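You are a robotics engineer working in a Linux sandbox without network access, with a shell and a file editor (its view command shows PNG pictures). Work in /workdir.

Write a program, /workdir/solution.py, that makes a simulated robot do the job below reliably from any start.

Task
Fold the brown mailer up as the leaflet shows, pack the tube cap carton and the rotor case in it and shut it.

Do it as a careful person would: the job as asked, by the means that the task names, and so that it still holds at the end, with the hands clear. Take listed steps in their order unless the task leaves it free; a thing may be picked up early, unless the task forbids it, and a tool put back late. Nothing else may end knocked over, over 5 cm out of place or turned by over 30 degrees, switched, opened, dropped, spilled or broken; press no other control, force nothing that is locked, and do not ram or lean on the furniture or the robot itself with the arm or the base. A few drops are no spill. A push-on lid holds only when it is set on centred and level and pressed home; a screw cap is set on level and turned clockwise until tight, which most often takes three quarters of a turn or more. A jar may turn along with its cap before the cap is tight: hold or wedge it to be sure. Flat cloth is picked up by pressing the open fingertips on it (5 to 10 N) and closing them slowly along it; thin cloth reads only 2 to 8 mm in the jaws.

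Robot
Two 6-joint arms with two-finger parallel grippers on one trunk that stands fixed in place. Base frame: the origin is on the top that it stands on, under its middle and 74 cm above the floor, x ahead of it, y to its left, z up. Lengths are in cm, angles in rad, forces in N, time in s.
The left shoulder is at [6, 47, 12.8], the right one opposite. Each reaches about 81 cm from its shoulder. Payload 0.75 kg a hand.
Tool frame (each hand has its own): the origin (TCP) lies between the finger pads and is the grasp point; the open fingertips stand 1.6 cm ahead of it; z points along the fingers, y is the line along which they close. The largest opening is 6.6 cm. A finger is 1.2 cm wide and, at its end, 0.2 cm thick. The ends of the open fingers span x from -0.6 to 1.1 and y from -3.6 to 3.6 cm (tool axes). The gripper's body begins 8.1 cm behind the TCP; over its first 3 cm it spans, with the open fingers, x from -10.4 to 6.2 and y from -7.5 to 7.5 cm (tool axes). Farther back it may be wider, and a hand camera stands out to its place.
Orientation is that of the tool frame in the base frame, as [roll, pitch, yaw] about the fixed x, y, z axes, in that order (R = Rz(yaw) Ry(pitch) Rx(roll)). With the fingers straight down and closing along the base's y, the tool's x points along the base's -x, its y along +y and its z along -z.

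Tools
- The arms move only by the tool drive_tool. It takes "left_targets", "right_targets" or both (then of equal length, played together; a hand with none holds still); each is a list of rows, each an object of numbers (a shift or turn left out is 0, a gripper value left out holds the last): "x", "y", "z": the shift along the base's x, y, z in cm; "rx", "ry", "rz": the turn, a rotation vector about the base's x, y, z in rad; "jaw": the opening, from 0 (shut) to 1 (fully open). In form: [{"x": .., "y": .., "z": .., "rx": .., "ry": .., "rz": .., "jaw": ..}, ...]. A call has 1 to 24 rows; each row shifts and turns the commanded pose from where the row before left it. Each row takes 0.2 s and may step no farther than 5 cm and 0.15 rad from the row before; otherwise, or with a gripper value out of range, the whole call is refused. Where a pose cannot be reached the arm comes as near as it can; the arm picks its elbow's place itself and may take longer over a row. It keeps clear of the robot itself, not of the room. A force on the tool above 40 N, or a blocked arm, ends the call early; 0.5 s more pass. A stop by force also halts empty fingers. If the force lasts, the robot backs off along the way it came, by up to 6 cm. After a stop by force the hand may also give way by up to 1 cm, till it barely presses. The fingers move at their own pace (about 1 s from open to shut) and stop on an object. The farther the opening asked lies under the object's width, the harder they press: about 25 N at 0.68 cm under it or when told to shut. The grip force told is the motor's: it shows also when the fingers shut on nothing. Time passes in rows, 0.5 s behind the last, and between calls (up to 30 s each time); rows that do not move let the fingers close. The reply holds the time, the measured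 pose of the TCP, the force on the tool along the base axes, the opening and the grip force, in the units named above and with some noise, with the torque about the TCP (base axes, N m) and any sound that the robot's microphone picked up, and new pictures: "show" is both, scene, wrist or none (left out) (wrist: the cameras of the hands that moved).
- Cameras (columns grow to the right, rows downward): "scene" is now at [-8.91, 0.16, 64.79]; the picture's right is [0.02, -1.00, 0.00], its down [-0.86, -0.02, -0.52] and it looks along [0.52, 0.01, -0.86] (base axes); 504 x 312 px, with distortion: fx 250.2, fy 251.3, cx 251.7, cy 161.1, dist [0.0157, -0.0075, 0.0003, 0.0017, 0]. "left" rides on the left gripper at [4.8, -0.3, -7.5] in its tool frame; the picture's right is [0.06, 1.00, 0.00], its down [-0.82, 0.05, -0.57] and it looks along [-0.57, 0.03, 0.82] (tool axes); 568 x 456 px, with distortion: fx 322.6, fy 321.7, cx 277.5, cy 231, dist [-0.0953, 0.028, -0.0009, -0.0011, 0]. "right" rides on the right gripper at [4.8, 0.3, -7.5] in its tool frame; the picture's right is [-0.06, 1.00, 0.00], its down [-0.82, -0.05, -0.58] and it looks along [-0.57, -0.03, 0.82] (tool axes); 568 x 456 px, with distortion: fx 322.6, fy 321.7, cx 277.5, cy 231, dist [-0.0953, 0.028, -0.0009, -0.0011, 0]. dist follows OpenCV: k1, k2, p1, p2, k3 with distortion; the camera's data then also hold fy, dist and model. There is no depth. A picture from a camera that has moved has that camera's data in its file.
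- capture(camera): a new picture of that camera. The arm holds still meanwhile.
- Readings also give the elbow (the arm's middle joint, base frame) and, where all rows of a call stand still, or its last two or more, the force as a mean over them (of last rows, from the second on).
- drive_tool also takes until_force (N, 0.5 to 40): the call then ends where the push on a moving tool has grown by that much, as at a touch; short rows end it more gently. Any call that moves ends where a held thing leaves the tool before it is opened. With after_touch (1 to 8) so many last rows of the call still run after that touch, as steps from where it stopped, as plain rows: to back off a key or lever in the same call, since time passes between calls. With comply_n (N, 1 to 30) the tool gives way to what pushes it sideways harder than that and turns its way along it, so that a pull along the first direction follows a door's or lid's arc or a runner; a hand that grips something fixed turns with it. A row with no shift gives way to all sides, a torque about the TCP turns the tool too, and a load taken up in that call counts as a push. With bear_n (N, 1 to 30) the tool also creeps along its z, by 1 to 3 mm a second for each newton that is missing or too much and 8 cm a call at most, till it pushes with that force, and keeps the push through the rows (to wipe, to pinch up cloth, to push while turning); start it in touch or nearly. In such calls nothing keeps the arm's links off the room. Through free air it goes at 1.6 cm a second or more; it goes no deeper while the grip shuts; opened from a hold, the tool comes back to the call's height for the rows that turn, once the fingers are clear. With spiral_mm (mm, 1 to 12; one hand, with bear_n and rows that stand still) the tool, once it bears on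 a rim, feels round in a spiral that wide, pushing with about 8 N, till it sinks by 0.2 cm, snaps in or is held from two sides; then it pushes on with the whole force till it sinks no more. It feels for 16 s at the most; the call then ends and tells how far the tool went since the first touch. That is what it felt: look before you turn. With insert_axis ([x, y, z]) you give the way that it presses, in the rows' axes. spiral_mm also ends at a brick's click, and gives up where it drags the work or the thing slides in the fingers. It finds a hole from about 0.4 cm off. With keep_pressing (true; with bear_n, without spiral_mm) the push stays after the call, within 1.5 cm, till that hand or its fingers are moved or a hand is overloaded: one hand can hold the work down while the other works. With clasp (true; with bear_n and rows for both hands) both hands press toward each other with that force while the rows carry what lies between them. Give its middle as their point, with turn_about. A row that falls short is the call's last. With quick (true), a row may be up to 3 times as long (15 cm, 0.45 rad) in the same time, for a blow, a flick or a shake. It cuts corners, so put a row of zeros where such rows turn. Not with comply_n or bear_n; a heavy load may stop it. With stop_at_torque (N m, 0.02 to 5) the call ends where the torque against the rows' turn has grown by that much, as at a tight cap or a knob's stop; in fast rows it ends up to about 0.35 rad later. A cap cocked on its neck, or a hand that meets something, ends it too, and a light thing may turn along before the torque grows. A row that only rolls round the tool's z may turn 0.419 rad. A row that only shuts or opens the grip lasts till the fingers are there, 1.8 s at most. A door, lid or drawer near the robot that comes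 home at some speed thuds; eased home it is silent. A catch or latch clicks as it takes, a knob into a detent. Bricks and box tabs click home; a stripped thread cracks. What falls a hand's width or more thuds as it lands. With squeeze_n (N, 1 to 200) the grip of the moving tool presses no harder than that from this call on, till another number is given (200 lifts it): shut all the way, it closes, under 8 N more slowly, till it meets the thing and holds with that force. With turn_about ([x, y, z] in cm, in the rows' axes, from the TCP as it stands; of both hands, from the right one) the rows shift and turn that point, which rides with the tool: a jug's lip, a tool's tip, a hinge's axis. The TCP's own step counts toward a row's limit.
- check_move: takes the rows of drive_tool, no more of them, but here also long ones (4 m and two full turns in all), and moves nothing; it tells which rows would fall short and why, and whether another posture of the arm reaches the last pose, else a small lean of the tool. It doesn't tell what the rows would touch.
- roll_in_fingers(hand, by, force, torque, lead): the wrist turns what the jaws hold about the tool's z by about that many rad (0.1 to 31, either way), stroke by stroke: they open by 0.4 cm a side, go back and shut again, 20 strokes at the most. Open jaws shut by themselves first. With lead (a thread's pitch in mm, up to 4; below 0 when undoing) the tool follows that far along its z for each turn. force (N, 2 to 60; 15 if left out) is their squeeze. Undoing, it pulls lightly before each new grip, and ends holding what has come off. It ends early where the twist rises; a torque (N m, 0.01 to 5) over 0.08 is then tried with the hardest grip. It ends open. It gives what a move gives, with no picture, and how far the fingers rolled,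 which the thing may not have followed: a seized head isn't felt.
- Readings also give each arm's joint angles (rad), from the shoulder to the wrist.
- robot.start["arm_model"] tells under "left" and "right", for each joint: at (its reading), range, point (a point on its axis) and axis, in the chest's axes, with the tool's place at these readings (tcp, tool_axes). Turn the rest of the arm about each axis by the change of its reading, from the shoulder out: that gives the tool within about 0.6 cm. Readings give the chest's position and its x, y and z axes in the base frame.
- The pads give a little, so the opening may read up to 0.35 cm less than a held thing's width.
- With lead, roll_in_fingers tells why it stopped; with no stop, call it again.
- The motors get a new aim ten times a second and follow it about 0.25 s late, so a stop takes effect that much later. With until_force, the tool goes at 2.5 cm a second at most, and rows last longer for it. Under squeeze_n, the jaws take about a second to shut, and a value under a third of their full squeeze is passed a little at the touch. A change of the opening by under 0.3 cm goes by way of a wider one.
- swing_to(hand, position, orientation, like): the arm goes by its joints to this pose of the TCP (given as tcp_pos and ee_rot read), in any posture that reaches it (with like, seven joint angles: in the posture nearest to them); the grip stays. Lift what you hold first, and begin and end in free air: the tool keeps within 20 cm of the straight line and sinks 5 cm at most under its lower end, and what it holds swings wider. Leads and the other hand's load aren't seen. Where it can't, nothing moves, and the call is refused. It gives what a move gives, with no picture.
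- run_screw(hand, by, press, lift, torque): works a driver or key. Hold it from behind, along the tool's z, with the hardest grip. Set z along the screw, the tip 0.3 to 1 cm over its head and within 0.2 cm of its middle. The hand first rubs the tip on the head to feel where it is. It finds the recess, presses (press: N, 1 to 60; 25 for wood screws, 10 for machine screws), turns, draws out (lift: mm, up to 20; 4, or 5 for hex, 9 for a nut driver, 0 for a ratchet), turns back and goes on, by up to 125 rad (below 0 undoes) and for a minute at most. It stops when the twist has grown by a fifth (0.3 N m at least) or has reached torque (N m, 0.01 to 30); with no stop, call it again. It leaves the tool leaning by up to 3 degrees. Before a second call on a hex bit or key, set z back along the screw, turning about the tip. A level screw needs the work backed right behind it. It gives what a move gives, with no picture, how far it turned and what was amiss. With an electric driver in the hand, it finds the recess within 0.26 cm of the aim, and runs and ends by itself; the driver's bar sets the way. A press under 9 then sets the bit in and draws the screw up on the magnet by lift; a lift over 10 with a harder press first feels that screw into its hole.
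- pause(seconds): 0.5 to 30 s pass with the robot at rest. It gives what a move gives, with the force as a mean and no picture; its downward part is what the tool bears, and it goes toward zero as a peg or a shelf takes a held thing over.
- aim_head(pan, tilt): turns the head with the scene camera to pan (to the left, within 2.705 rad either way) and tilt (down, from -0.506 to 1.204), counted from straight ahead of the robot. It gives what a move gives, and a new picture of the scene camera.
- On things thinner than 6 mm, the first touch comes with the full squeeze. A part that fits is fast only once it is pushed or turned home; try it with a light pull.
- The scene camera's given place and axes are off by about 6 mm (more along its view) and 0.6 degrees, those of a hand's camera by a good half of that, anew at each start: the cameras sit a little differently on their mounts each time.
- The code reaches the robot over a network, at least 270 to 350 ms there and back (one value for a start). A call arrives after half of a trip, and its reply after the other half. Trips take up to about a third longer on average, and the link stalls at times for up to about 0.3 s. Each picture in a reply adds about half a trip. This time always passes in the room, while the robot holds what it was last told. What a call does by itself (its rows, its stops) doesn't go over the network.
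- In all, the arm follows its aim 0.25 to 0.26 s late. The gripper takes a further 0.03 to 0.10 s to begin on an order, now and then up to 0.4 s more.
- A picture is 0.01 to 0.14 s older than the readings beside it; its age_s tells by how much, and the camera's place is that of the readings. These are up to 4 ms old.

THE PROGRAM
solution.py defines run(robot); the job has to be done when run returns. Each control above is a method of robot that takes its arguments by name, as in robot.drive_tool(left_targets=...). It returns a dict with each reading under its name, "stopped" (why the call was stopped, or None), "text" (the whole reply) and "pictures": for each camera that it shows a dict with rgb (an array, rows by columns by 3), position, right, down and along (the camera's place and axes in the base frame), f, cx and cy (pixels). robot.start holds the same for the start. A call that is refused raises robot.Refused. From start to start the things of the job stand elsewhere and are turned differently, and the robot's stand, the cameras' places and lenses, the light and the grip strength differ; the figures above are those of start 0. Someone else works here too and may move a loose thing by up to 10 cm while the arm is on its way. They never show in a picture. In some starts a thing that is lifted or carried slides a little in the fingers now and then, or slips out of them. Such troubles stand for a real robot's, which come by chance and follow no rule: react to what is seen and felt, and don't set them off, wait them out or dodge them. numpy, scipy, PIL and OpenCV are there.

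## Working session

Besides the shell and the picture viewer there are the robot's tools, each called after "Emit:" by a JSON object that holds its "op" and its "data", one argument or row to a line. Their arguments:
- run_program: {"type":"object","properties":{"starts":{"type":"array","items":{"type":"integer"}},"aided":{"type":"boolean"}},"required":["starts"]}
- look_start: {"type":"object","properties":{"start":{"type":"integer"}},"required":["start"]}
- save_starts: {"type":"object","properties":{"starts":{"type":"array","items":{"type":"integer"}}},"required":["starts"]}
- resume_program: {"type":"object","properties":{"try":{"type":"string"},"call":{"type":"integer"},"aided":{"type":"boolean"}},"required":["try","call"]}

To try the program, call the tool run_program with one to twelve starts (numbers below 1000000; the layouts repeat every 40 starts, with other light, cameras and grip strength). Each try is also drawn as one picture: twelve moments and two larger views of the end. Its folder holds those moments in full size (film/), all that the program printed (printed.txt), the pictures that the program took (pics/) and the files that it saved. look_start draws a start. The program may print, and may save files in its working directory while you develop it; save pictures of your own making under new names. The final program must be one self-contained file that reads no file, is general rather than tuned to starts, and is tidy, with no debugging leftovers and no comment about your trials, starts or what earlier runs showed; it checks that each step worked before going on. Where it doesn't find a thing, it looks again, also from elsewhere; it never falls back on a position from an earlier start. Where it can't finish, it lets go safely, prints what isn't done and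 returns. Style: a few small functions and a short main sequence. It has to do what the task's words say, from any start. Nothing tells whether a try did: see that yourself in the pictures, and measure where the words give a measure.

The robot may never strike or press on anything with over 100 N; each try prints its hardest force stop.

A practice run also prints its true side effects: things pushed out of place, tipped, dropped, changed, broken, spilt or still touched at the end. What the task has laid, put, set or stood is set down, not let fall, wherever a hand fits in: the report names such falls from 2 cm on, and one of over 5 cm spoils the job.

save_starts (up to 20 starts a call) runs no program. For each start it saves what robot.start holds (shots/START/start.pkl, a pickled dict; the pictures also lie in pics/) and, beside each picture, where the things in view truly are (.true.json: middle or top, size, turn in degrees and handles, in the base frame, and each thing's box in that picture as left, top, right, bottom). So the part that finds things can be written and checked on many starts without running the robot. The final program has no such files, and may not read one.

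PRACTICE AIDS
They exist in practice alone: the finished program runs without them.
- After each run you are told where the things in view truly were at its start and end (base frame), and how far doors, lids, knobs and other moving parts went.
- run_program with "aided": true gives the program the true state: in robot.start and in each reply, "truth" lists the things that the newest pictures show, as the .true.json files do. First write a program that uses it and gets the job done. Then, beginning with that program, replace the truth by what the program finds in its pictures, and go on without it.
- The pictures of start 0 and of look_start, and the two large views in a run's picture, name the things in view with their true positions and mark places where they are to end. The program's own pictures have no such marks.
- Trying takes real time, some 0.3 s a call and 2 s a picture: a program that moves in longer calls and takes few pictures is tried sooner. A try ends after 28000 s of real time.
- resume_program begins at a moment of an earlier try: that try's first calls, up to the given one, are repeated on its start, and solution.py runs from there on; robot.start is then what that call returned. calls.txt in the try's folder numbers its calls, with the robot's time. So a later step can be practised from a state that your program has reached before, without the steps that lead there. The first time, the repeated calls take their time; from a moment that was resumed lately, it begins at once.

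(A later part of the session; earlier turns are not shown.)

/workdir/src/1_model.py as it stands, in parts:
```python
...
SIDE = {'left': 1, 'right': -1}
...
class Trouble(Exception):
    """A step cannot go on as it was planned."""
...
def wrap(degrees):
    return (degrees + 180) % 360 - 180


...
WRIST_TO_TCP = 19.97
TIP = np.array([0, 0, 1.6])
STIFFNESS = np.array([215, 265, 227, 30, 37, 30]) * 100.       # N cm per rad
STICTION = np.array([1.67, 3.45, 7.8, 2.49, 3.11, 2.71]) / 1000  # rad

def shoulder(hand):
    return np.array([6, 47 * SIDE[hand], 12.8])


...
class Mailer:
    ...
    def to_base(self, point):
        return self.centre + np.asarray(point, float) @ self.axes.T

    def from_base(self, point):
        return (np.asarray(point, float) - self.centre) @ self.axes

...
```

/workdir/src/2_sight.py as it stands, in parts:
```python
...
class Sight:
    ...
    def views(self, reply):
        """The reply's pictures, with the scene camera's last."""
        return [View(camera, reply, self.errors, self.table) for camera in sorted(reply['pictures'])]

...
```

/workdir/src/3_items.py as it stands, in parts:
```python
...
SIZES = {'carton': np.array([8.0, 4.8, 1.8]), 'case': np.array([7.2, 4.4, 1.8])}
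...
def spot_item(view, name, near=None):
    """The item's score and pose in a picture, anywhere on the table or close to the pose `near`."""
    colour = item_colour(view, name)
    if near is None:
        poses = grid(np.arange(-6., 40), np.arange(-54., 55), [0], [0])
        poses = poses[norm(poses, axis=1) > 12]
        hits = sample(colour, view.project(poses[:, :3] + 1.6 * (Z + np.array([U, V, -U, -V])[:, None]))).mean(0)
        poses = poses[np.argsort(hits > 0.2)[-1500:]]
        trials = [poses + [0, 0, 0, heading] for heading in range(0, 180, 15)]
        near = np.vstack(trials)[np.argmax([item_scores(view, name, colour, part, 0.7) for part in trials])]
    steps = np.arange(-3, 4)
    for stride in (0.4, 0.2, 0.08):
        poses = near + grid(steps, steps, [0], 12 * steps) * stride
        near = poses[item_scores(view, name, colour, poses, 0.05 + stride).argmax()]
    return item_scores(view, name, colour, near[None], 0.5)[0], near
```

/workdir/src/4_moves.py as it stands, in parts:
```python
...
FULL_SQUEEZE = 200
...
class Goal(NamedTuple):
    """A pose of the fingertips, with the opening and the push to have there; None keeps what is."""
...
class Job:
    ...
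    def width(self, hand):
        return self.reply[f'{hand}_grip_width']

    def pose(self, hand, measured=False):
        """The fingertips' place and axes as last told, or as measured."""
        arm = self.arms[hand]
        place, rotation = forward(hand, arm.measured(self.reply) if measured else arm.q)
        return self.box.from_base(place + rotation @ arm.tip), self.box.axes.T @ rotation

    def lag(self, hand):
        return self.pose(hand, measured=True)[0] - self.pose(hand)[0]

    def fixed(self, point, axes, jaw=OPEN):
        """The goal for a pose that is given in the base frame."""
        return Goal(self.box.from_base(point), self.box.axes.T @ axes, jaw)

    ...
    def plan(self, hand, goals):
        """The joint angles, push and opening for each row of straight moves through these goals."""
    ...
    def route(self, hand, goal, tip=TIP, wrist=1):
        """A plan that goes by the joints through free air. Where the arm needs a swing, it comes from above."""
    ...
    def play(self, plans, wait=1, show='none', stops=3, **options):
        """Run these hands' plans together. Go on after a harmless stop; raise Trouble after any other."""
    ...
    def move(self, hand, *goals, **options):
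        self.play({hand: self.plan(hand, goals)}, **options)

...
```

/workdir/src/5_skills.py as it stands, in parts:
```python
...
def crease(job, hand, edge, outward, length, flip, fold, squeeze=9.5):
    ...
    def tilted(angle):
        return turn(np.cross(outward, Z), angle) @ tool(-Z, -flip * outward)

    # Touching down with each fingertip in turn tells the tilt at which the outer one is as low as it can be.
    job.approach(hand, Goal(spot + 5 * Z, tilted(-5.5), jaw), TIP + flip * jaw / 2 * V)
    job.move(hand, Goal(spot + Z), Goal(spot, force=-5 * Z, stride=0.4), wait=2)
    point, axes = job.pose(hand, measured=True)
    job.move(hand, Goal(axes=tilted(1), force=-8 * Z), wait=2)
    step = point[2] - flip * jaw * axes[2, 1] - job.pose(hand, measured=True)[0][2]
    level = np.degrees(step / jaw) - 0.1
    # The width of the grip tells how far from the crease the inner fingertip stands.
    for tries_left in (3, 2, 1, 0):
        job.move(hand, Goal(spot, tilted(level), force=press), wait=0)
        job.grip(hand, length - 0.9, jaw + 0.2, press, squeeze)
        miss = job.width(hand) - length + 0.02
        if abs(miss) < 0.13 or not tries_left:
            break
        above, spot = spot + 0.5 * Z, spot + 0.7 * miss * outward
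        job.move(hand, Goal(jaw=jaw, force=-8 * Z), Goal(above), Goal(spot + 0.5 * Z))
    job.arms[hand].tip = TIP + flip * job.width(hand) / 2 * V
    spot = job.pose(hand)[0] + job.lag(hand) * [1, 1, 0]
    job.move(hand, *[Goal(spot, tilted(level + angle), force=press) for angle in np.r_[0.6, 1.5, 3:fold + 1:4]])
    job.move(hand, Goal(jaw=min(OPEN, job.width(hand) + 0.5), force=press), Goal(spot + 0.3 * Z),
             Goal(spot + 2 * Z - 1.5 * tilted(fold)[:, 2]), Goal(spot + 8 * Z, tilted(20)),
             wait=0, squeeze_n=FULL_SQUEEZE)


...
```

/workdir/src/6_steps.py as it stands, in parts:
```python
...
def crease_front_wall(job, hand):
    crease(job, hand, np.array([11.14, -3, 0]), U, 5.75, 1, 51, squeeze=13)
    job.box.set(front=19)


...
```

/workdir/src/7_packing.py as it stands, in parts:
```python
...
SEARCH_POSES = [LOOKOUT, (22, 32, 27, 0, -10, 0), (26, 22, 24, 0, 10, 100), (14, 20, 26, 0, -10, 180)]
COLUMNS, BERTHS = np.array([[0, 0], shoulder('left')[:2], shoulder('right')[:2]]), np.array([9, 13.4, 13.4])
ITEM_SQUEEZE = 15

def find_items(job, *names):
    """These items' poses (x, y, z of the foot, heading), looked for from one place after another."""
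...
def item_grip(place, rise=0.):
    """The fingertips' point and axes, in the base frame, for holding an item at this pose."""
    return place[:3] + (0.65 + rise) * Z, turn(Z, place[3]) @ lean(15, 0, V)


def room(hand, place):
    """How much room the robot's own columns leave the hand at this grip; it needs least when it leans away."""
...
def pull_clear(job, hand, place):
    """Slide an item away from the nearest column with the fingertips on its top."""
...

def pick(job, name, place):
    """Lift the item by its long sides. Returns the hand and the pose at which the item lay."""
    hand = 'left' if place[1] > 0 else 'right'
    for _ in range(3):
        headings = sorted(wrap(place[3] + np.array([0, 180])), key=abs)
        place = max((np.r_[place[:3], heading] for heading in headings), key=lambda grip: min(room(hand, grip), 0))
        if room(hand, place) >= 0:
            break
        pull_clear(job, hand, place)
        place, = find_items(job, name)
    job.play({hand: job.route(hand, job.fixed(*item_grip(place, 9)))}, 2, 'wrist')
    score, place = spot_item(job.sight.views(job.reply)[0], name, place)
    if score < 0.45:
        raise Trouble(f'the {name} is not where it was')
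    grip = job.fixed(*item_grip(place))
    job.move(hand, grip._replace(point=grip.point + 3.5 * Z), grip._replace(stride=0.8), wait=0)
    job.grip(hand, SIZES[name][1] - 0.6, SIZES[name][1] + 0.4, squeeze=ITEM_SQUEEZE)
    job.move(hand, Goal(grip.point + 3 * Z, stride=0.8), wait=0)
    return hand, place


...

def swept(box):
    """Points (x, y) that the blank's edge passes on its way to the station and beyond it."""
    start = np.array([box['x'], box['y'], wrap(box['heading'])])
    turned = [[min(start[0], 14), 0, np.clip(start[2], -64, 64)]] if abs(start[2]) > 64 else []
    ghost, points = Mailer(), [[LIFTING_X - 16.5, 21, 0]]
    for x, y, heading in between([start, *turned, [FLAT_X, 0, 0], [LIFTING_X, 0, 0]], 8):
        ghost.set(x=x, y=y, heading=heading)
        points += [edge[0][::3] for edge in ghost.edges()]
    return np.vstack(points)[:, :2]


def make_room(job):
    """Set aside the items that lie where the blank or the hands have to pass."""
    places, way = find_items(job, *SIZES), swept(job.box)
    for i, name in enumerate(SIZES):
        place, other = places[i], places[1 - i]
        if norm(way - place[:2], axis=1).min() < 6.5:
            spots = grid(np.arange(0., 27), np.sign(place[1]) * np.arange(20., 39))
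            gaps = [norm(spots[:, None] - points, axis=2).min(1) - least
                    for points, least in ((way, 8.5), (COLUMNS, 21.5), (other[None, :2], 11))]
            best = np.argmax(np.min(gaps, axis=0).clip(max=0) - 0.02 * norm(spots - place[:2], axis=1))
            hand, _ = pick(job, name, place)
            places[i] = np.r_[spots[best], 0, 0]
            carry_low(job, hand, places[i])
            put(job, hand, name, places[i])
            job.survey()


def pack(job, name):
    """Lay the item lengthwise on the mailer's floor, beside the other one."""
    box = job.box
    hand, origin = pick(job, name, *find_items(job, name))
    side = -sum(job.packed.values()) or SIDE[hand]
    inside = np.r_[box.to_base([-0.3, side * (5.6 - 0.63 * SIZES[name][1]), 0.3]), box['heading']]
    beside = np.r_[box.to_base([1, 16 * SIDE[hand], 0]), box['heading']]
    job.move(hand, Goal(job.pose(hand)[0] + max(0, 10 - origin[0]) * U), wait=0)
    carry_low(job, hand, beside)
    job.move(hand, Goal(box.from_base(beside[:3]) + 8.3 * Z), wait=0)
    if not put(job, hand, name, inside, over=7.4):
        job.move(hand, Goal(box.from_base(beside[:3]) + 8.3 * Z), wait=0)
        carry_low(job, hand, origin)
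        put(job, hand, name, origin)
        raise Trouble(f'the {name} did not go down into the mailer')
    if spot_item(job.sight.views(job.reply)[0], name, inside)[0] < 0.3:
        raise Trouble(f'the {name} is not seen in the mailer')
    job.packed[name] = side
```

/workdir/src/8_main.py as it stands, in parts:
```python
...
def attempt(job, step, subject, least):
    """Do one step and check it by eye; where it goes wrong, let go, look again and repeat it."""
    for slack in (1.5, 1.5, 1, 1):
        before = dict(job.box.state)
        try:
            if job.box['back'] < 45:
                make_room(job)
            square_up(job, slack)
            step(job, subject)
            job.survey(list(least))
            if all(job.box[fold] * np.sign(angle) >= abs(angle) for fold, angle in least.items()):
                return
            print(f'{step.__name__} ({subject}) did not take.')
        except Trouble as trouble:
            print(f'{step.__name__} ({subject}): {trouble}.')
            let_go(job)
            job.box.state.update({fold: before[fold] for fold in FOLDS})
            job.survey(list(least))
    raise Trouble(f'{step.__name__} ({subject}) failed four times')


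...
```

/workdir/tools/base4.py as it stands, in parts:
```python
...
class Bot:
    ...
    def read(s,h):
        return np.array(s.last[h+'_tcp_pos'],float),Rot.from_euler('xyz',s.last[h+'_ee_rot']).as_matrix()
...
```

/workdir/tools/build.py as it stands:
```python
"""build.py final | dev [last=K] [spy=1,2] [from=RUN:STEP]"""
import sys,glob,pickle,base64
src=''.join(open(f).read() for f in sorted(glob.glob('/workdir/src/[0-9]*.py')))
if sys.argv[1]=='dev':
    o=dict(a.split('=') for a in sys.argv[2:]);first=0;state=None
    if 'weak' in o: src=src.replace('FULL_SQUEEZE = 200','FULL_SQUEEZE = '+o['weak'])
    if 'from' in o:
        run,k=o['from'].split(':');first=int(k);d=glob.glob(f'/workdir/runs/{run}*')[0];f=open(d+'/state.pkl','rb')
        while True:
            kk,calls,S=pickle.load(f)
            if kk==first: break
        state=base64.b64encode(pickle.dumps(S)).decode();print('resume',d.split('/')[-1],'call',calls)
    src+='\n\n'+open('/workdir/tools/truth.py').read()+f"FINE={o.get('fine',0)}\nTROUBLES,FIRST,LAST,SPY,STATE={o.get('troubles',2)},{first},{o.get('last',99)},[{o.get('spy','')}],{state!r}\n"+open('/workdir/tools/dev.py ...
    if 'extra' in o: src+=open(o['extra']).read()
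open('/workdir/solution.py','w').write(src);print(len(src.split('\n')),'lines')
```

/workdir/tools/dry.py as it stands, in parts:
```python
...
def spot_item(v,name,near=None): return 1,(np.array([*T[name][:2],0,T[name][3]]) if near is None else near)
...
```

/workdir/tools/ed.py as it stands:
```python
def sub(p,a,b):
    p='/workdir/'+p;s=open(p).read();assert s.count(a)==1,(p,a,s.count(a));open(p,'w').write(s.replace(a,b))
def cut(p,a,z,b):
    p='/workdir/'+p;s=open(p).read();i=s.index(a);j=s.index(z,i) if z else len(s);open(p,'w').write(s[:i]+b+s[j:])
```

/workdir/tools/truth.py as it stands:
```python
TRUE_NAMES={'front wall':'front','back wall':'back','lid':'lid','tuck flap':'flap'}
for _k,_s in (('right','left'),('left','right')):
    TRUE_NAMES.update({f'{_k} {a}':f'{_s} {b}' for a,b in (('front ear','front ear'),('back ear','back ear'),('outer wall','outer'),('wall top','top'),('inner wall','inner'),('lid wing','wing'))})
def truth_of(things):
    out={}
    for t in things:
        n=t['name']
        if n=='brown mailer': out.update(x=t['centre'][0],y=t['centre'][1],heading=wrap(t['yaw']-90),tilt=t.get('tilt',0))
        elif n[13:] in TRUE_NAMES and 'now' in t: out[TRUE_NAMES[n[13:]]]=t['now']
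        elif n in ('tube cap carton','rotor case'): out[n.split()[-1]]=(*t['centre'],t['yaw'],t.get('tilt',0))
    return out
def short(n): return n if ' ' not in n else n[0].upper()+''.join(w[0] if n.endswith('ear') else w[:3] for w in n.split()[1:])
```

View /workdir/v/a.png

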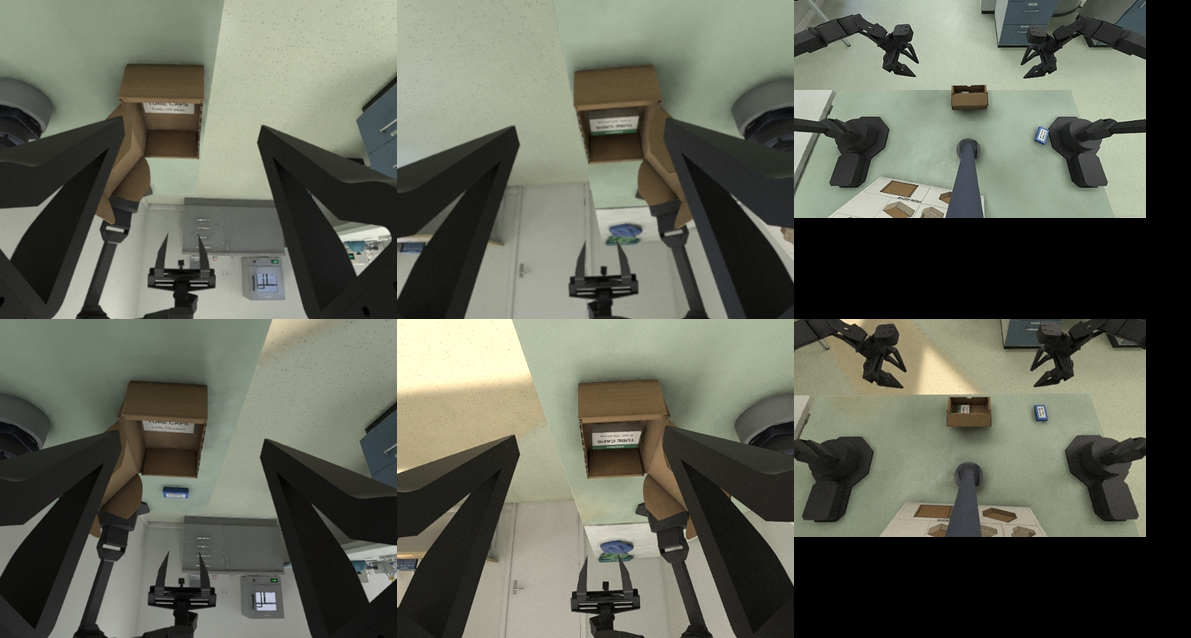

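```bash
cd /workdir && cat > /tmp/e.py <<'EOF'
exec(open('/workdir/tools/ed.py').read())
p='src/7_packing.py'
sub(p,"COLUMNS, BERTHS = np.array([[0, 0], shoulder('left')[:2], shoulder('right')[:2]]), np.array([9, 13.4, 13.4])\n","BERTHS = np.array([9, 13.4, 13.4])  # how near to each of the COLUMNS the fingers can come\n")
sub('src/1_model.py',"TIP = np.array([0, 0, 1.6])\n","TIP = np.array([0, 0, 1.6])\nCOLUMNS = np.array([[0, 0], [6, 47], [6, -47]])  # the camera's post and the arms' feet\n")
sub('src/3_items.py',"poses = poses[norm(poses, axis=1) > 12]","poses = poses[norm(poses[:, None, :2] - COLUMNS, axis=2).min(1) > 11]")
cut(p,"def pick(job, name, place):","def swept(box):",'''def bear(job, hand, name, plan, wait=0):
    """Run a plan with an item in the hand, and make sure that it is still there."""
    job.play({hand: plan}, wait, stops=0)
    if job.width(hand) < SIZES[name][1] - 0.8:
        raise Trouble(f'the {name} slipped out of the {hand} hand')


def pick(job, name, place):
    """Lift the item by its long sides. Returns the hand and the pose at which the item lay."""
    hand = 'left' if place[1] > 0 else 'right'
    for _ in range(3):
        headings = sorted(wrap(place[3] + np.array([0, 180])), key=abs)
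        place = max((np.r_[place[:3], heading] for heading in headings), key=lambda grip: min(room(hand, grip), 0))
        if room(hand, place) >= 0:
            break
        pull_clear(job, hand, place)
        place, = find_items(job, name)
    job.play({hand: job.route(hand, job.fixed(*item_grip(place, 9)))}, 2, 'wrist')
    score, place = spot_item(job.sight.views(job.reply)[0], name, place)
    if score < 0.45:
        raise Trouble(f'the {name} is not where it was')
    grip = job.fixed(*item_grip(place))
    job.move(hand, grip._replace(point=grip.point + 3.5 * Z), grip._replace(stride=0.8), wait=0)
    job.grip(hand, SIZES[name][1] - 0.6, SIZES[name][1] + 0.4, squeeze=ITEM_SQUEEZE)
    bear(job, hand, name, job.plan(hand, [Goal(grip.point + 3 * Z, stride=0.8)]))
    return hand, place


def carry_low(job, hand, name, place):
    bear(job, hand, name, job.route(hand, job.fixed(*item_grip(place, 3), jaw=0)))


def put(job, hand, name, place, over=3):
    """Lower the held item onto this pose from `over` cm above it, and let go if it gets there."""
    grip = job.fixed(*item_grip(place), jaw=0)
    above = grip._replace(point=grip.point + over * Z)
    bear(job, hand, name, job.plan(hand, [above, Goal(grip.point + Z, stride=1.2),
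                                          Goal(grip.point, force=-3 * Z, stride=0.3)]), wait=1)
    if job.lag(hand)[2] > 0.9:
        bear(job, hand, name, job.plan(hand, [above]))
        return False
    job.move(hand, Goal(job.pose(hand, measured=True)[0]), Goal(jaw=job.width(hand) + 0.8), wait=2)
    job.move(hand, Goal(grip.point + 3 * Z, stride=1), Goal(grip.point + 11 * Z), wait=2, show='wrist',
             squeeze_n=FULL_SQUEEZE)
    return True


''')
sub(p,"""            carry_low(job, hand, places[i])
            put(job, hand, name, places[i])
""","""            carry_low(job, hand, name, places[i])
            if not put(job, hand, name, places[i]):
                raise Trouble(f'the {name} could not be set aside')
""")
cut(p,"def pack(job, name):",None,'''def pack(job, name):
    """Lay the item lengthwise on the mailer's floor, beside the other one."""
    box, (place,) = job.box, find_items(job, name)
    u, v, _ = box.from_base(place[:3])
    if abs(u) < 4 and abs(v) < 6:
        job.packed[name] = np.sign(v)
        return
    hand, origin = pick(job, name, place)
    side = -sum(job.packed.values()) or SIDE[hand]
    inside = np.r_[box.to_base([-0.3, side * (5.6 - 0.63 * SIZES[name][1]), 0.3]), box['heading']]
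    beside = np.r_[box.to_base([1, 16 * SIDE[hand], 0]), box['heading']]
    rise = [Goal(box.from_base(beside[:3]) + 8.3 * Z)]
    bear(job, hand, name, job.plan(hand, [Goal(job.pose(hand)[0] + max(0, 10 - origin[0]) * U)]))
    carry_low(job, hand, name, beside)
    bear(job, hand, name, job.plan(hand, rise))
    if not put(job, hand, name, inside, over=7.4):
        bear(job, hand, name, job.plan(hand, rise))
        carry_low(job, hand, name, origin)
        put(job, hand, name, origin)
        raise Trouble(f'the {name} did not go down into the mailer')
    if spot_item(job.sight.views(job.reply)[0], name, inside)[0] < 0.3:
        raise Trouble(f'the {name} is not seen in the mailer')
    job.packed[name] = side
''')
sub('src/5_skills.py',"""    job.move(hand, *[Goal(spot, tilted(level + angle), force=press) for angle in np.r_[0.6, 1.5, 3:fold + 1:4]])
""","""    # The edge is likeliest to slip off the finger while the crease first gives, so that part goes slowly.
    angles = np.r_[0.6, 1.5, 3:11:2.5, 12:26, 27:fold + 1:4]
    job.move(hand, *[Goal(spot, tilted(level + angle), force=press) for angle in angles])
""")
sub('src/5_skills.py',"level = np.degrees(step / jaw) - 0.1","level = np.degrees(step / jaw) - 0.2")
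sub('src/6_steps.py',"51, squeeze=13)","51, squeeze=10.5)")
sub('src/8_main.py',"for slack in (1.5, 1.5, 1, 1):","for slack in (1.5, 1.5, 1.5, 1, 1, 1):")
sub('src/8_main.py',"failed four times","keeps failing")
EOF
python3 /tmp/e.py; python3 tools/dry.py 19,14,33,4,23 -q -f 2>&1 | grep -v SWING | cut -c1-150 | tail -40
```

```text
layout 19
259  carry:133<fold_back_wall:86 l {table: 0.7}
   pull case [  7. -33.]
   pull case [  7.39 -27.51]
The mailer is folded, packed and shut.
layout 14
258  carry:133<fold_back_wall:86 l {table: 0.7}
   pull case [  5.  -33.6]
The mailer is folded, packed and shut.
layout 33
   put case (18.4, -26.0) -> [ 18. -29.]
281  carry:133<fold_back_wall:86 l {table: 0.7}
   pull carton [ 8.4 31.9]
The mailer is folded, packed and shut.
layout 4
258  carry:133<fold_back_wall:86 l {table: 0.7}
   pull case [ 13.9 -31.7]
The mailer is folded, packed and shut.
layout 23
   put case (12.6, 24.0) -> [23. 33.]
333  carry:133<fold_back_wall:86 l {table: 0.7}
The mailer is folded, packed and shut.
```

```bash
cd /workdir && python3 tools/build.py dev troubles=9 spy=17
```

```text
1523 lines
```

Emit:
{"op": "run_program", "data": {
  "starts": [60,61,62,64,65,66,67,68,69,70,71,73],
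  "aided": true
}}

```text
start 60: the program ran to its end; ended at 850 s after 281 calls; force stops 6, the hardest at 75 N; side effects: none; picture: runs/078_start60/film.png
truly, at the start (base frame, cm): brown mailer middle [20.5, 0.0, 0.2], turned 77.0 degrees; tube cap carton middle [22.5, 33.0, 0.9], turned -136.0 degrees; brown mailer inside top [20.1, 0.1, 0.3], turned 77.0 degrees; rotor case middle [13.7, -31.0, 0.9], turned 140.0 degrees; brown mailer left front ear middle [26.0, -11.7, 0.2], turned to -0.0 degrees (shut 90.0, open 0.0); brown mailer front wall middle [28.4, -1.7, 0.2], turned to 0.0 degrees (shut 90.0, open 0.0); brown mailer right front ear middle [30.5, 8.3, 0.2], turned to -0.0 degrees (shut 90.0, open 0.0); brown mailer left outer wall middle [18.0, -11.0, 0.2], turned to -0.0 degrees (shut 90.0, open 0.0); brown mailer left wall top middle [17.3, -14.2, 0.2], turned to -0.0 degrees (shut 90.0, open 0.0); brown mailer right wall top middle [23.7, 14.3, 0.2], turned to -0.0 degrees (shut 90.0, open 0.0); brown mailer right inner wall middle [24.4, 17.4, 0.2], turned to -0.0 degrees (shut 90.0, open 0.0); brown mailer right outer wall middle [23.0, 11.1, 0.2], turned to -0.0 degrees (shut 90.0, open 0.0); brown mailer left inner wall middle [16.6, -17.3, 0.2], turned to -0.0 degrees (shut 90.0, open 0.0); brown mailer left back ear middle [10.5, -8.2, 0.2], turned to 0.0 degrees (shut 90.0, open 0.0); brown mailer right back ear middle [15.0, 11.8, 0.2], turned to 0.0 degrees (shut 90.0, open 0.0); brown mailer back wall middle [12.6, 1.8, 0.2], turned to -0.0 degrees (shut 90.0, open 0.0)
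truly, at the end (base frame, cm): brown mailer middle [25.0, -1.0, 0.2], turned 89.0 degrees; tube cap carton middle [22.5, 33.0, 0.9], turned -136.0 degrees; brown mailer inside top [24.6, -1.0, 0.3], turned 89.0 degrees; rotor case middle [13.7, -31.0, 0.9], turned 140.0 degrees; brown mailer left lid wing middle [17.6, -10.2, 10.6], turned to 1.0 degrees (shut 90.0, open 0.0); brown mailer right lid wing middle [18.3, 8.4, 10.7], turned to 9.9 degrees (shut 90.0, open 0.0); brown mailer left inner wall middle [24.7, -18.6, 1.2], turned to 19.0 degrees (shut 90.0, open 0.0); brown mailer right wall top middle [25.2, 7.0, 6.1], turned to 80.1 degrees (shut 90.0, open 0.0); brown mailer left front ear middle [28.6, -10.4, 3.2], turned to 53.8 degrees (shut 90.0, open 0.0); brown mailer left wall top middle [24.7, -15.6, 0.2], turned to 0.9 degrees (shut 90.0, open 0.0); brown mailer tuck flap middle [14.5, -0.8, 17.3], turned to 0.3 degrees (shut 90.0, open 0.0); brown mailer left back ear middle [21.9, -9.7, 2.9], turned to 72.2 degrees (shut 90.0, open 0.0); brown mailer right front ear middle [28.5, 6.9, 3.2], turned to 89.6 degrees (shut 90.0, open 0.0); brown mailer right outer wall middle [25.2, 7.3, 3.1], turned to 89.6 degrees (shut 90.0, open 0.0); brown mailer right inner wall middle [25.2, 6.6, 3.3], turned to 99.1 degrees (shut 90.0, open 0.0); brown mailer left outer wall middle [24.8, -12.3, 0.2], turned to 0.7 degrees (shut 90.0, open 0.0)
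truly, parts that move: brown mailer left front ear turns from 90 (shut) to 0 (open) degrees: -0 at the start, -0.6 to 146.2 on the way, 53.8 at the end; brown mailer front wall turns from 90 (shut) to 0 (open) degrees: 0 at the start, 0 to 124.2 on the way, 82.1 at the end; brown mailer right front ear turns from 90 (shut) to 0 (open) degrees: -0 at the start, -1 to 143.2 on the way, 89.6 at the end; brown mailer left outer wall turns from 90 (shut) to 0 (open) degrees: -0 at the start, -0.2 to 4 on the way, 0.7 at the end; brown mailer left wall top turns from 90 (shut) to 0 (open) degrees: -0 at the start, -0.6 to 1.6 on the way, 0.9 at the end; brown mailer right wall top turns from 90 (shut) to 0 (open) degrees: -0 at the start, -1 to 98.4 on the way, 80.1 at the end; brown mailer right inner wall turns from 90 (shut) to 0 (open) degrees: -0 at the start, -0 to 106.9 on the way, 99.1 at the end; brown mailer right outer wall turns from 90 (shut) to 0 (open) degrees: -0 at the start, -0.2 to 90.5 on the way, 89.6 at the end

start 61: the program ran to its end; ended at 787 s after 252 calls; force stops 6, the hardest at 53 N; side effects: none; picture: runs/078_start61/film.png
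truly, at the start (base frame, cm): brown mailer middle [17.6, 3.6, 0.2], turned 70.0 degrees; tube cap carton middle [19.6, 35.2, 0.9], turned 5.0 degrees; brown mailer inside top [17.2, 3.8, 0.3], turned 70.0 degrees; rotor case middle [22.0, -31.9, 0.9], turned -96.0 degrees; brown mailer front wall middle [25.2, 0.9, 0.2], turned to 0.0 degrees (shut 90.0, open 0.0); brown mailer left front ear middle [21.6, -8.7, 0.2], turned to -0.0 degrees (shut 90.0, open 0.0); brown mailer right front ear middle [28.6, 10.6, 0.2], turned to -0.0 degrees (shut 90.0, open 0.0); brown mailer right inner wall middle [23.6, 20.4, 0.2], turned to -0.0 degrees (shut 90.0, open 0.0); brown mailer right wall top middle [22.5, 17.4, 0.2], turned to -0.0 degrees (shut 90.0, open 0.0); brown mailer right outer wall middle [21.4, 14.3, 0.2], turned to -0.0 degrees (shut 90.0, open 0.0); brown mailer left outer wall middle [13.8, -7.0, 0.2], turned to -0.0 degrees (shut 90.0, open 0.0); brown mailer right back ear middle [13.6, 16.0, 0.2], turned to 0.0 degrees (shut 90.0, open 0.0); brown mailer left wall top middle [12.7, -10.1, 0.2], turned to -0.0 degrees (shut 90.0, open 0.0); brown mailer left inner wall middle [11.6, -13.1, 0.2], turned to -0.0 degrees (shut 90.0, open 0.0); brown mailer back wall middle [10.0, 6.4, 0.2], turned to -0.0 degrees (shut 90.0, open 0.0); brown mailer left back ear middle [6.7, -3.3, 0.2], turned to 0.0 degrees (shut 90.0, open 0.0)
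truly, at the end (base frame, cm): brown mailer middle [25.1, -1.6, 0.2], turned 87.0 degrees; tube cap carton middle [19.6, 35.2, 0.9], turned 5.0 degrees; brown mailer inside top [24.7, -1.6, 0.3], turned 87.0 degrees; rotor case middle [22.0, -31.9, 0.9], turned -96.0 degrees; brown mailer left lid wing middle [16.9, -10.5, 10.5], turned to 1.1 degrees (shut 90.0, open 0.0); brown mailer right lid wing middle [18.1, 8.1, 10.6], turned to 8.5 degrees (shut 90.0, open 0.0); brown mailer left inner wall middle [24.1, -19.2, 1.2], turned to 18.4 degrees (shut 90.0, open 0.0); brown mailer left front ear middle [28.2, -11.0, 3.2], turned to 57.0 degrees (shut 90.0, open 0.0); brown mailer right wall top middle [25.5, 6.4, 6.1], turned to 81.4 degrees (shut 90.0, open 0.0); brown mailer left wall top middle [24.3, -16.2, 0.2], turned to 1.0 degrees (shut 90.0, open 0.0); brown mailer left back ear middle [21.3, -10.5, 3.0], turned to 60.2 degrees (shut 90.0, open 0.0); brown mailer tuck flap middle [13.8, -1.0, 17.1], turned to 0.3 degrees (shut 90.0, open 0.0); brown mailer right front ear middle [28.8, 6.2, 3.2], turned to 89.4 degrees (shut 90.0, open 0.0); brown mailer left outer wall middle [24.5, -12.9, 0.2], turned to 0.2 degrees (shut 90.0, open 0.0); brown mailer right outer wall middle [25.5, 6.7, 3.1], turned to 89.5 degrees (shut 90.0, open 0.0); brown mailer right inner wall middle [25.5, 6.0, 3.3], turned to 97.8 degrees (shut 90.0, open 0.0)
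truly, parts that move: brown mailer front wall turns from 90 (shut) to 0 (open) degrees: 0 at the start, 0 to 124.3 on the way, 82.4 at the end; brown mailer left front ear turns from 90 (shut) to 0 (open) degrees: -0 at the start, -1 to 143.8 on the way, 57 at the end; brown mailer right front ear turns from 90 (shut) to 0 (open) degrees: -0 at the start, -2.2 to 144 on the way, 89.4 at the end; brown mailer right inner wall turns from 90 (shut) to 0 (open) degrees: -0 at the start, -0 to 101.4 on the way, 97.8 at the end; brown mailer right wall top turns from 90 (shut) to 0 (open) degrees: -0 at the start, -3 to 98.2 on the way, 81.4 at the end; brown mailer right outer wall turns from 90 (shut) to 0 (open) degrees: -0 at the start, -0.2 to 90.4 on the way, 89.5 at the end; brown mailer left outer wall turns from 90 (shut) to 0 (open) degrees: -0 at the start, -1.6 to 2.6 on the way, 0.2 at the end; brown mailer right back ear turns from 90 (shut) to 0 (open) degrees: 0 at the start, -3.8 to 145 on the way, 89.4 at the end

start 62: the program ran to its end; ended at 1372 s after 466 calls; force stops 0; side effects: none; picture: runs/078_start62/film.png
truly, at the start (base frame, cm): brown mailer middle [18.0, 8.4, 0.2], turned 81.0 degrees; tube cap carton middle [23.3, 39.1, 0.9], turned -87.0 degrees; brown mailer inside top [17.6, 8.5, 0.3], turned 81.0 degrees; rotor case middle [16.6, -29.6, 0.9], turned -93.0 degrees; brown mailer front wall middle [26.0, 7.2, 0.2], turned to 0.0 degrees (shut 90.0, open 0.0); brown mailer left front ear middle [24.3, -2.9, 0.2], turned to -0.0 degrees (shut 90.0, open 0.0); brown mailer left outer wall middle [16.3, -2.8, 0.2], turned to -0.0 degrees (shut 90.0, open 0.0); brown mailer left wall top middle [15.8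, -6.0, 0.2], turned to -0.0 degrees (shut 90.0, open 0.0); brown mailer right front ear middle [27.4, 17.4, 0.2], turned to -0.0 degrees (shut 90.0, open 0.0); brown mailer left inner wall middle [15.3, -9.2, 0.2], turned to -0.0 degrees (shut 90.0, open 0.0); brown mailer right outer wall middle [19.7, 19.6, 0.2], turned to -0.0 degrees (shut 90.0, open 0.0); brown mailer left back ear middle [8.6, -0.5, 0.2], turned to 0.0 degrees (shut 90.0, open 0.0); brown mailer back wall middle [10.0, 9.6, 0.2], turned to -0.0 degrees (shut 90.0, open 0.0); brown mailer right inner wall middle [20.6, 26.0, 0.2], turned to -0.0 degrees (shut 90.0, open 0.0); brown mailer right wall top middle [20.2, 22.8, 0.2], turned to -0.0 degrees (shut 90.0, open 0.0); brown mailer right back ear middle [11.6, 19.7, 0.2], turned to 0.0 degrees (shut 90.0, open 0.0)
truly, at the end (base frame, cm): brown mailer middle [19.7, 2.2, 0.2], turned 67.0 degrees; tube cap carton middle [21.5, 5.6, 1.2], turned -21.0 degrees; brown mailer inside top [19.3, 2.4, 0.3], turned 67.0 degrees; rotor case middle [19.7, -1.1, 1.2], turned 157.0 degrees; brown mailer right lid wing middle [22.5, 8.7, 7.3], turned to 92.3 degrees (shut 90.0, open 0.0); brown mailer right wall top middle [22.9, 9.6, 6.1], turned to 90.1 degrees (shut 90.0, open 0.0); brown mailer tuck flap middle [24.5, 0.1, 11.5], turned to 46.6 degrees (shut 90.0, open 0.0); brown mailer right outer wall middle [23.0, 9.9, 3.1], turned to 89.5 degrees (shut 90.0, open 0.0); brown mailer lid middle [18.5, 2.7, 9.0], turned to 55.2 degrees (shut 90.0, open 0.0); brown mailer left lid wing middle [16.9, -4.3, 7.3], turned to 92.7 degrees (shut 90.0, open 0.0); brown mailer left wall top middle [16.5, -5.2, 6.1], turned to 86.6 degrees (shut 90.0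, open 0.0); brown mailer left outer wall middle [16.4, -5.5, 3.1], turned to 89.5 degrees (shut 90.0, open 0.0); brown mailer front wall middle [24.4, 0.2, 3.1], turned to 91.3 degrees (shut 90.0, open 0.0); brown mailer back wall middle [14.9, 4.3, 3.1], turned to 88.5 degrees (shut 90.0, open 0.0)
truly, parts that move: brown mailer front wall turns from 90 (shut) to 0 (open) degrees: 0 at the start, 0 to 124 on the way, 91.3 at the end; brown mailer left front ear turns from 90 (shut) to 0 (open) degrees: -0 at the start, -2 to 145.1 on the way, 89.4 at the end; brown mailer left outer wall turns from 90 (shut) to 0 (open) degrees: -0 at the start, -0.9 to 90.5 on the way, 89.5 at the end; brown mailer left wall top turns from 90 (shut) to 0 (open) degrees: -0 at the start, -0.9 to 100.8 on the way, 86.6 at the end; brown mailer right front ear turns from 90 (shut) to 0 (open) degrees: -0 at the start, -0.3 to 144.9 on the way, 89.4 at the end; brown mailer left inner wall turns from 90 (shut) to 0 (open) degrees: -0 at the start, -0 to 102.1 on the way, 92.7 at the end; brown mailer right outer wall turns from 90 (shut) to 0 (open) degrees: -0 at the start, -0.2 to 90.5 on the way, 89.5 at the end; brown mailer left back ear turns from 90 (shut) to 0 (open) degrees: 0 at the start, -5.1 to 145.3 on the way, 89.4 at the end

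start 64: the program ran to its end; ended at 476 s after 126 calls; force stops 0; side effects: none; picture: runs/078_start64/film.png
truly, at the start (base frame, cm): brown mailer middle [22.4, -0.6, 0.2], turned 121.0 degrees; tube cap carton middle [7.6, 24.7, 0.9], turned 126.0 degrees; brown mailer inside top [22.0, -0.8, 0.3], turned 121.0 degrees; rotor case middle [24.4, -24.4, 0.9], turned 85.0 degrees; brown mailer left wall top middle [30.0, -13.0, 0.2], turned to -0.0 degrees (shut 90.0, open 0.0); brown mailer left inner wall middle [31.7, -15.7, 0.2], turned to -0.0 degrees (shut 90.0, open 0.0); brown mailer left outer wall middle [28.3, -10.2, 0.2], turned to -0.0 degrees (shut 90.0, open 0.0); brown mailer left front ear middle [34.5, -5.1, 0.2], turned to -0.0 degrees (shut 90.0, open 0.0); brown mailer right front ear middle [23.8, 12.3, 0.2], turned to -0.0 degrees (shut 90.0, open 0.0); brown mailer front wall middle [29.3, 3.7, 0.2], turned to 0.0 degrees (shut 90.0, open 0.0); brown mailer left back ear middle [20.9, -13.4, 0.2], turned to 0.0 degrees (shut 90.0, open 0.0); brown mailer back wall middle [15.5, -4.8, 0.2], turned to -0.0 degrees (shut 90.0, open 0.0); brown mailer right outer wall middle [16.5, 9.1, 0.2], turned to -0.0 degrees (shut 90.0, open 0.0); brown mailer left lid wing middle [13.6, -16.9, 0.2], turned to 0.0 degrees (shut 90.0, open 0.0); brown mailer right wall top middle [14.8, 11.9, 0.2], turned to -0.0 degrees (shut 90.0, open 0.0); brown mailer right inner wall middle [13.1, 14.6, 0.2], turned to -0.0 degrees (shut 90.0, open 0.0)
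truly, at the end (base frame, cm): brown mailer middle [22.4, -0.3, 0.2], turned 95.0 degrees; tube cap carton middle [7.6, 24.7, 0.9], turned 126.0 degrees; brown mailer inside top [22.0, -0.4, 0.3], turned 95.0 degrees; rotor case middle [24.5, -30.0, 0.9], turned 0.0 degrees; brown mailer left inner wall middle [23.9, -17.9, 1.0], turned to 18.5 degrees (shut 90.0, open 0.0); brown mailer right inner wall middle [21.0, 17.2, 1.0], turned to 18.4 degrees (shut 90.0, open 0.0); brown mailer left wall top middle [23.6, -14.9, 0.2], turned to -0.5 degrees (shut 90.0, open 0.0); brown mailer right front ear middle [29.5, 10.5, 0.2], turned to 0.1 degrees (shut 90.0, open 0.0); brown mailer right wall top middle [21.3, 14.2, 0.2], turned to -0.4 degrees (shut 90.0, open 0.0); brown mailer left outer wall middle [23.4, -11.6, 0.2], turned to 0.0 degrees (shut 90.0, open 0.0); brown mailer left front ear middle [31.2, -9.9, 0.2], turned to 0.1 degrees (shut 90.0, open 0.0); brown mailer right outer wall middle [21.5, 10.9, 0.2], turned to 0.1 degrees (shut 90.0, open 0.0); brown mailer left back ear middle [15.3, -11.2, 0.2], turned to 0.1 degrees (shut 90.0, open 0.0); brown mailer right back ear middle [13.7, 9.2, 0.2], turned to 0.1 degrees (shut 90.0, open 0.0); brown mailer front wall middle [30.5, 0.3, 0.2], turned to 0.1 degrees (shut 90.0, open 0.0); brown mailer left lid wing middle [7.2, -11.0, 0.2], turned to 0.0 degrees (shut 90.0, open 0.0)
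truly, parts that move: brown mailer left wall top turns from 90 (shut) to 0 (open) degrees: -0 at the start, -1 to 0.7 on the way, -0.5 at the end; brown mailer left inner wall turns from 90 (shut) to 0 (open) degrees: -0 at the start, -0 to 45.8 on the way, 18.5 at the end; brown mailer left outer wall turns from 90 (shut) to 0 (open) degrees: -0 at the start, -0.2 to -0 on the way, 0 at the end; brown mailer left front ear turns from 90 (shut) to 0 (open) degrees: -0 at the start, -0 to 0.1 on the way, 0.1 at the end; brown mailer right front ear turns from 90 (shut) to 0 (open) degrees: -0 at the start, -0 to 0.1 on the way, 0.1 at the end; brown mailer front wall turns from 90 (shut) to 0 (open) degrees: 0 at the start, 0 to 0.2 on the way, 0.1 at the end; brown mailer left back ear turns from 90 (shut) to 0 (open) degrees: 0 at the start, 0 to 0.1 on the way, 0.1 at the end; brown mailer back wall turns from 90 (shut) to 0 (open) degrees: -0 at the start, -0.1 to -0 on the way, -0 at the end

start 65: the program ran to its end; ended at 1054 s after 360 calls; force stops 1, the hardest at 40 N; side effects: none; picture: runs/078_start65/film.png
truly, at the start (base frame, cm): brown mailer middle [23.4, 3.7, 0.2], turned 76.0 degrees; tube cap carton middle [1.4, 23.2, 0.9], turned -107.0 degrees; brown mailer inside top [23.0, 3.8, 0.3], turned 76.0 degrees; rotor case middle [4.2, -16.1, 0.9], turned -4.0 degrees; brown mailer left front ear middle [28.7, -8.1, 0.2], turned to -0.0 degrees (shut 90.0, open 0.0); brown mailer front wall middle [31.2, 1.8, 0.2], turned to 0.0 degrees (shut 90.0, open 0.0); brown mailer left outer wall middle [20.7, -7.3, 0.2], turned to -0.0 degrees (shut 90.0, open 0.0); brown mailer left wall top middle [20.0, -10.5,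 0.2], turned to -0.0 degrees (shut 90.0, open 0.0); brown mailer right wall top middle [26.8, 17.9, 0.2], turned to -0.0 degrees (shut 90.0, open 0.0); brown mailer right inner wall middle [27.6, 21.0, 0.2], turned to -0.0 degrees (shut 90.0, open 0.0); brown mailer right outer wall middle [26.0, 14.7, 0.2], turned to -0.0 degrees (shut 90.0, open 0.0); brown mailer left inner wall middle [19.2, -13.6, 0.2], turned to -0.0 degrees (shut 90.0, open 0.0); brown mailer right front ear middle [33.5, 11.8, 0.2], turned to -0.0 degrees (shut 90.0, open 0.0); brown mailer left back ear middle [13.3, -4.4, 0.2], turned to 0.0 degrees (shut 90.0, open 0.0); brown mailer back wall middle [15.5, 5.6, 0.2], turned to -0.0 degrees (shut 90.0, open 0.0); brown mailer right back ear middle [18.1, 15.5, 0.2], turned to 0.0 degrees (shut 90.0, open 0.0)
truly, at the end (base frame, cm): brown mailer left wall top middle [24.6, -8.4, 6.1], turned to 79.4 degrees (shut 90.0, open 0.0); brown mailer right wall top middle [25.5, 7.6, 6.0], turned to 94.9 degrees (shut 90.0, open 0.0); brown mailer left front ear middle [27.5, -8.6, 3.0], turned to 89.4 degrees (shut 90.0, open 0.0); brown mailer left outer wall middle [24.5, -8.7, 3.1], turned to 89.6 degrees (shut 90.0, open 0.0); brown mailer right outer wall middle [25.5, 7.9, 3.1], turned to 89.5 degrees (shut 90.0, open 0.0); brown mailer left inner wall middle [24.6, -8.0, 3.3], turned to 99.8 degrees (shut 90.0, open 0.0); brown mailer right front ear middle [28.4, 7.4, 3.0], turned to 89.4 degrees (shut 90.0, open 0.0); brown mailer left lid wing middle [23.9, -7.5, 3.7], turned to 91.3 degrees (shut 90.0, open 0.0); brown mailer right lid wing middle [24.7, 6.8, 3.7], turned to 89.9 degrees (shut 90.0, open 0.0); brown mailer right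 inner wall middle [25.4, 7.2, 3.1], turned to 84.3 degrees (shut 90.0, open 0.0); brown mailer lid middle [24.4, -0.4, 5.8], turned to 97.0 degrees (shut 90.0, open 0.0); brown mailer front wall middle [30.2, -0.7, 3.1], turned to 89.1 degrees (shut 90.0, open 0.0); brown mailer tuck flap middle [29.6, -0.7, 3.0], turned to 81.9 degrees (shut 90.0, open 0.0); brown mailer back wall middle [19.6, -0.1, 3.1], turned to 85.6 degrees (shut 90.0, open 0.0)
truly, parts that move: brown mailer left front ear turns from 90 (shut) to 0 (open) degrees: -0 at the start, -0.9 to 143.6 on the way, 89.4 at the end; brown mailer front wall turns from 90 (shut) to 0 (open) degrees: 0 at the start, 0 to 124.7 on the way, 89.1 at the end; brown mailer left outer wall turns from 90 (shut) to 0 (open) degrees: -0 at the start, -2.2 to 90.4 on the way, 89.6 at the end; brown mailer left wall top turns from 90 (shut) to 0 (open) degrees: -0 at the start, -2.9 to 89 on the way, 79.4 at the end; brown mailer right wall top turns from 90 (shut) to 0 (open) degrees: -0 at the start, -2.6 to 101.9 on the way, 94.9 at the end; brown mailer right inner wall turns from 90 (shut) to 0 (open) degrees: -0 at the start, -0 to 100.7 on the way, 84.3 at the end; brown mailer right outer wall turns from 90 (shut) to 0 (open) degrees: -0 at the start, -0.2 to 90.5 on the way, 89.5 at the end; brown mailer left inner wall turns from 90 (shut) to 0 (open) degrees: -0 at the start, -0 to 110.4 on the way, 99.8 at the end

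start 66: the program ran to its end; ended at 1401 s after 484 calls; force stops 1, the hardest at 40 N; side effects: none; picture: runs/078_start66/film.png
truly, at the start (base frame, cm): brown mailer middle [17.0, -3.3, 0.2], turned 85.0 degrees; tube cap carton middle [4.2, 29.7, 0.9], turned -124.0 degrees; brown mailer inside top [16.6, -3.3, 0.3], turned 85.0 degrees; rotor case middle [19.9, -29.7, 0.9], turned -41.0 degrees; brown mailer left front ear middle [24.0, -14.2, 0.2], turned to -0.0 degrees (shut 90.0, open 0.0); brown mailer right front ear middle [25.8, 6.2, 0.2], turned to -0.0 degrees (shut 90.0, open 0.0); brown mailer front wall middle [25.0, -4.0, 0.2], turned to 0.0 degrees (shut 90.0, open 0.0); brown mailer right wall top middle [18.3, 11.2, 0.2], turned to -0.0 degrees (shut 90.0, open 0.0); brown mailer left outer wall middle [16.0, -14.5, 0.2], turned to -0.0 degrees (shut 90.0, open 0.0); brown mailer right inner wall middle [18.6, 14.4, 0.2], turned to -0.0 degrees (shut 90.0, open 0.0); brown mailer right outer wall middle [18.0, 8.0, 0.2], turned to -0.0 degrees (shut 90.0, open 0.0); brown mailer left wall top middle [15.7, -17.8, 0.2], turned to -0.0 degrees (shut 90.0, open 0.0); brown mailer left inner wall middle [15.4, -21.0, 0.2], turned to -0.0 degrees (shut 90.0, open 0.0); brown mailer left back ear middle [8.1, -12.8, 0.2], turned to 0.0 degrees (shut 90.0, open 0.0); brown mailer right back ear middle [10.0, 7.6, 0.2], turned to 0.0 degrees (shut 90.0, open 0.0); brown mailer back wall middle [8.9, -2.6, 0.2], turned to -0.0 degrees (shut 90.0, open 0.0)
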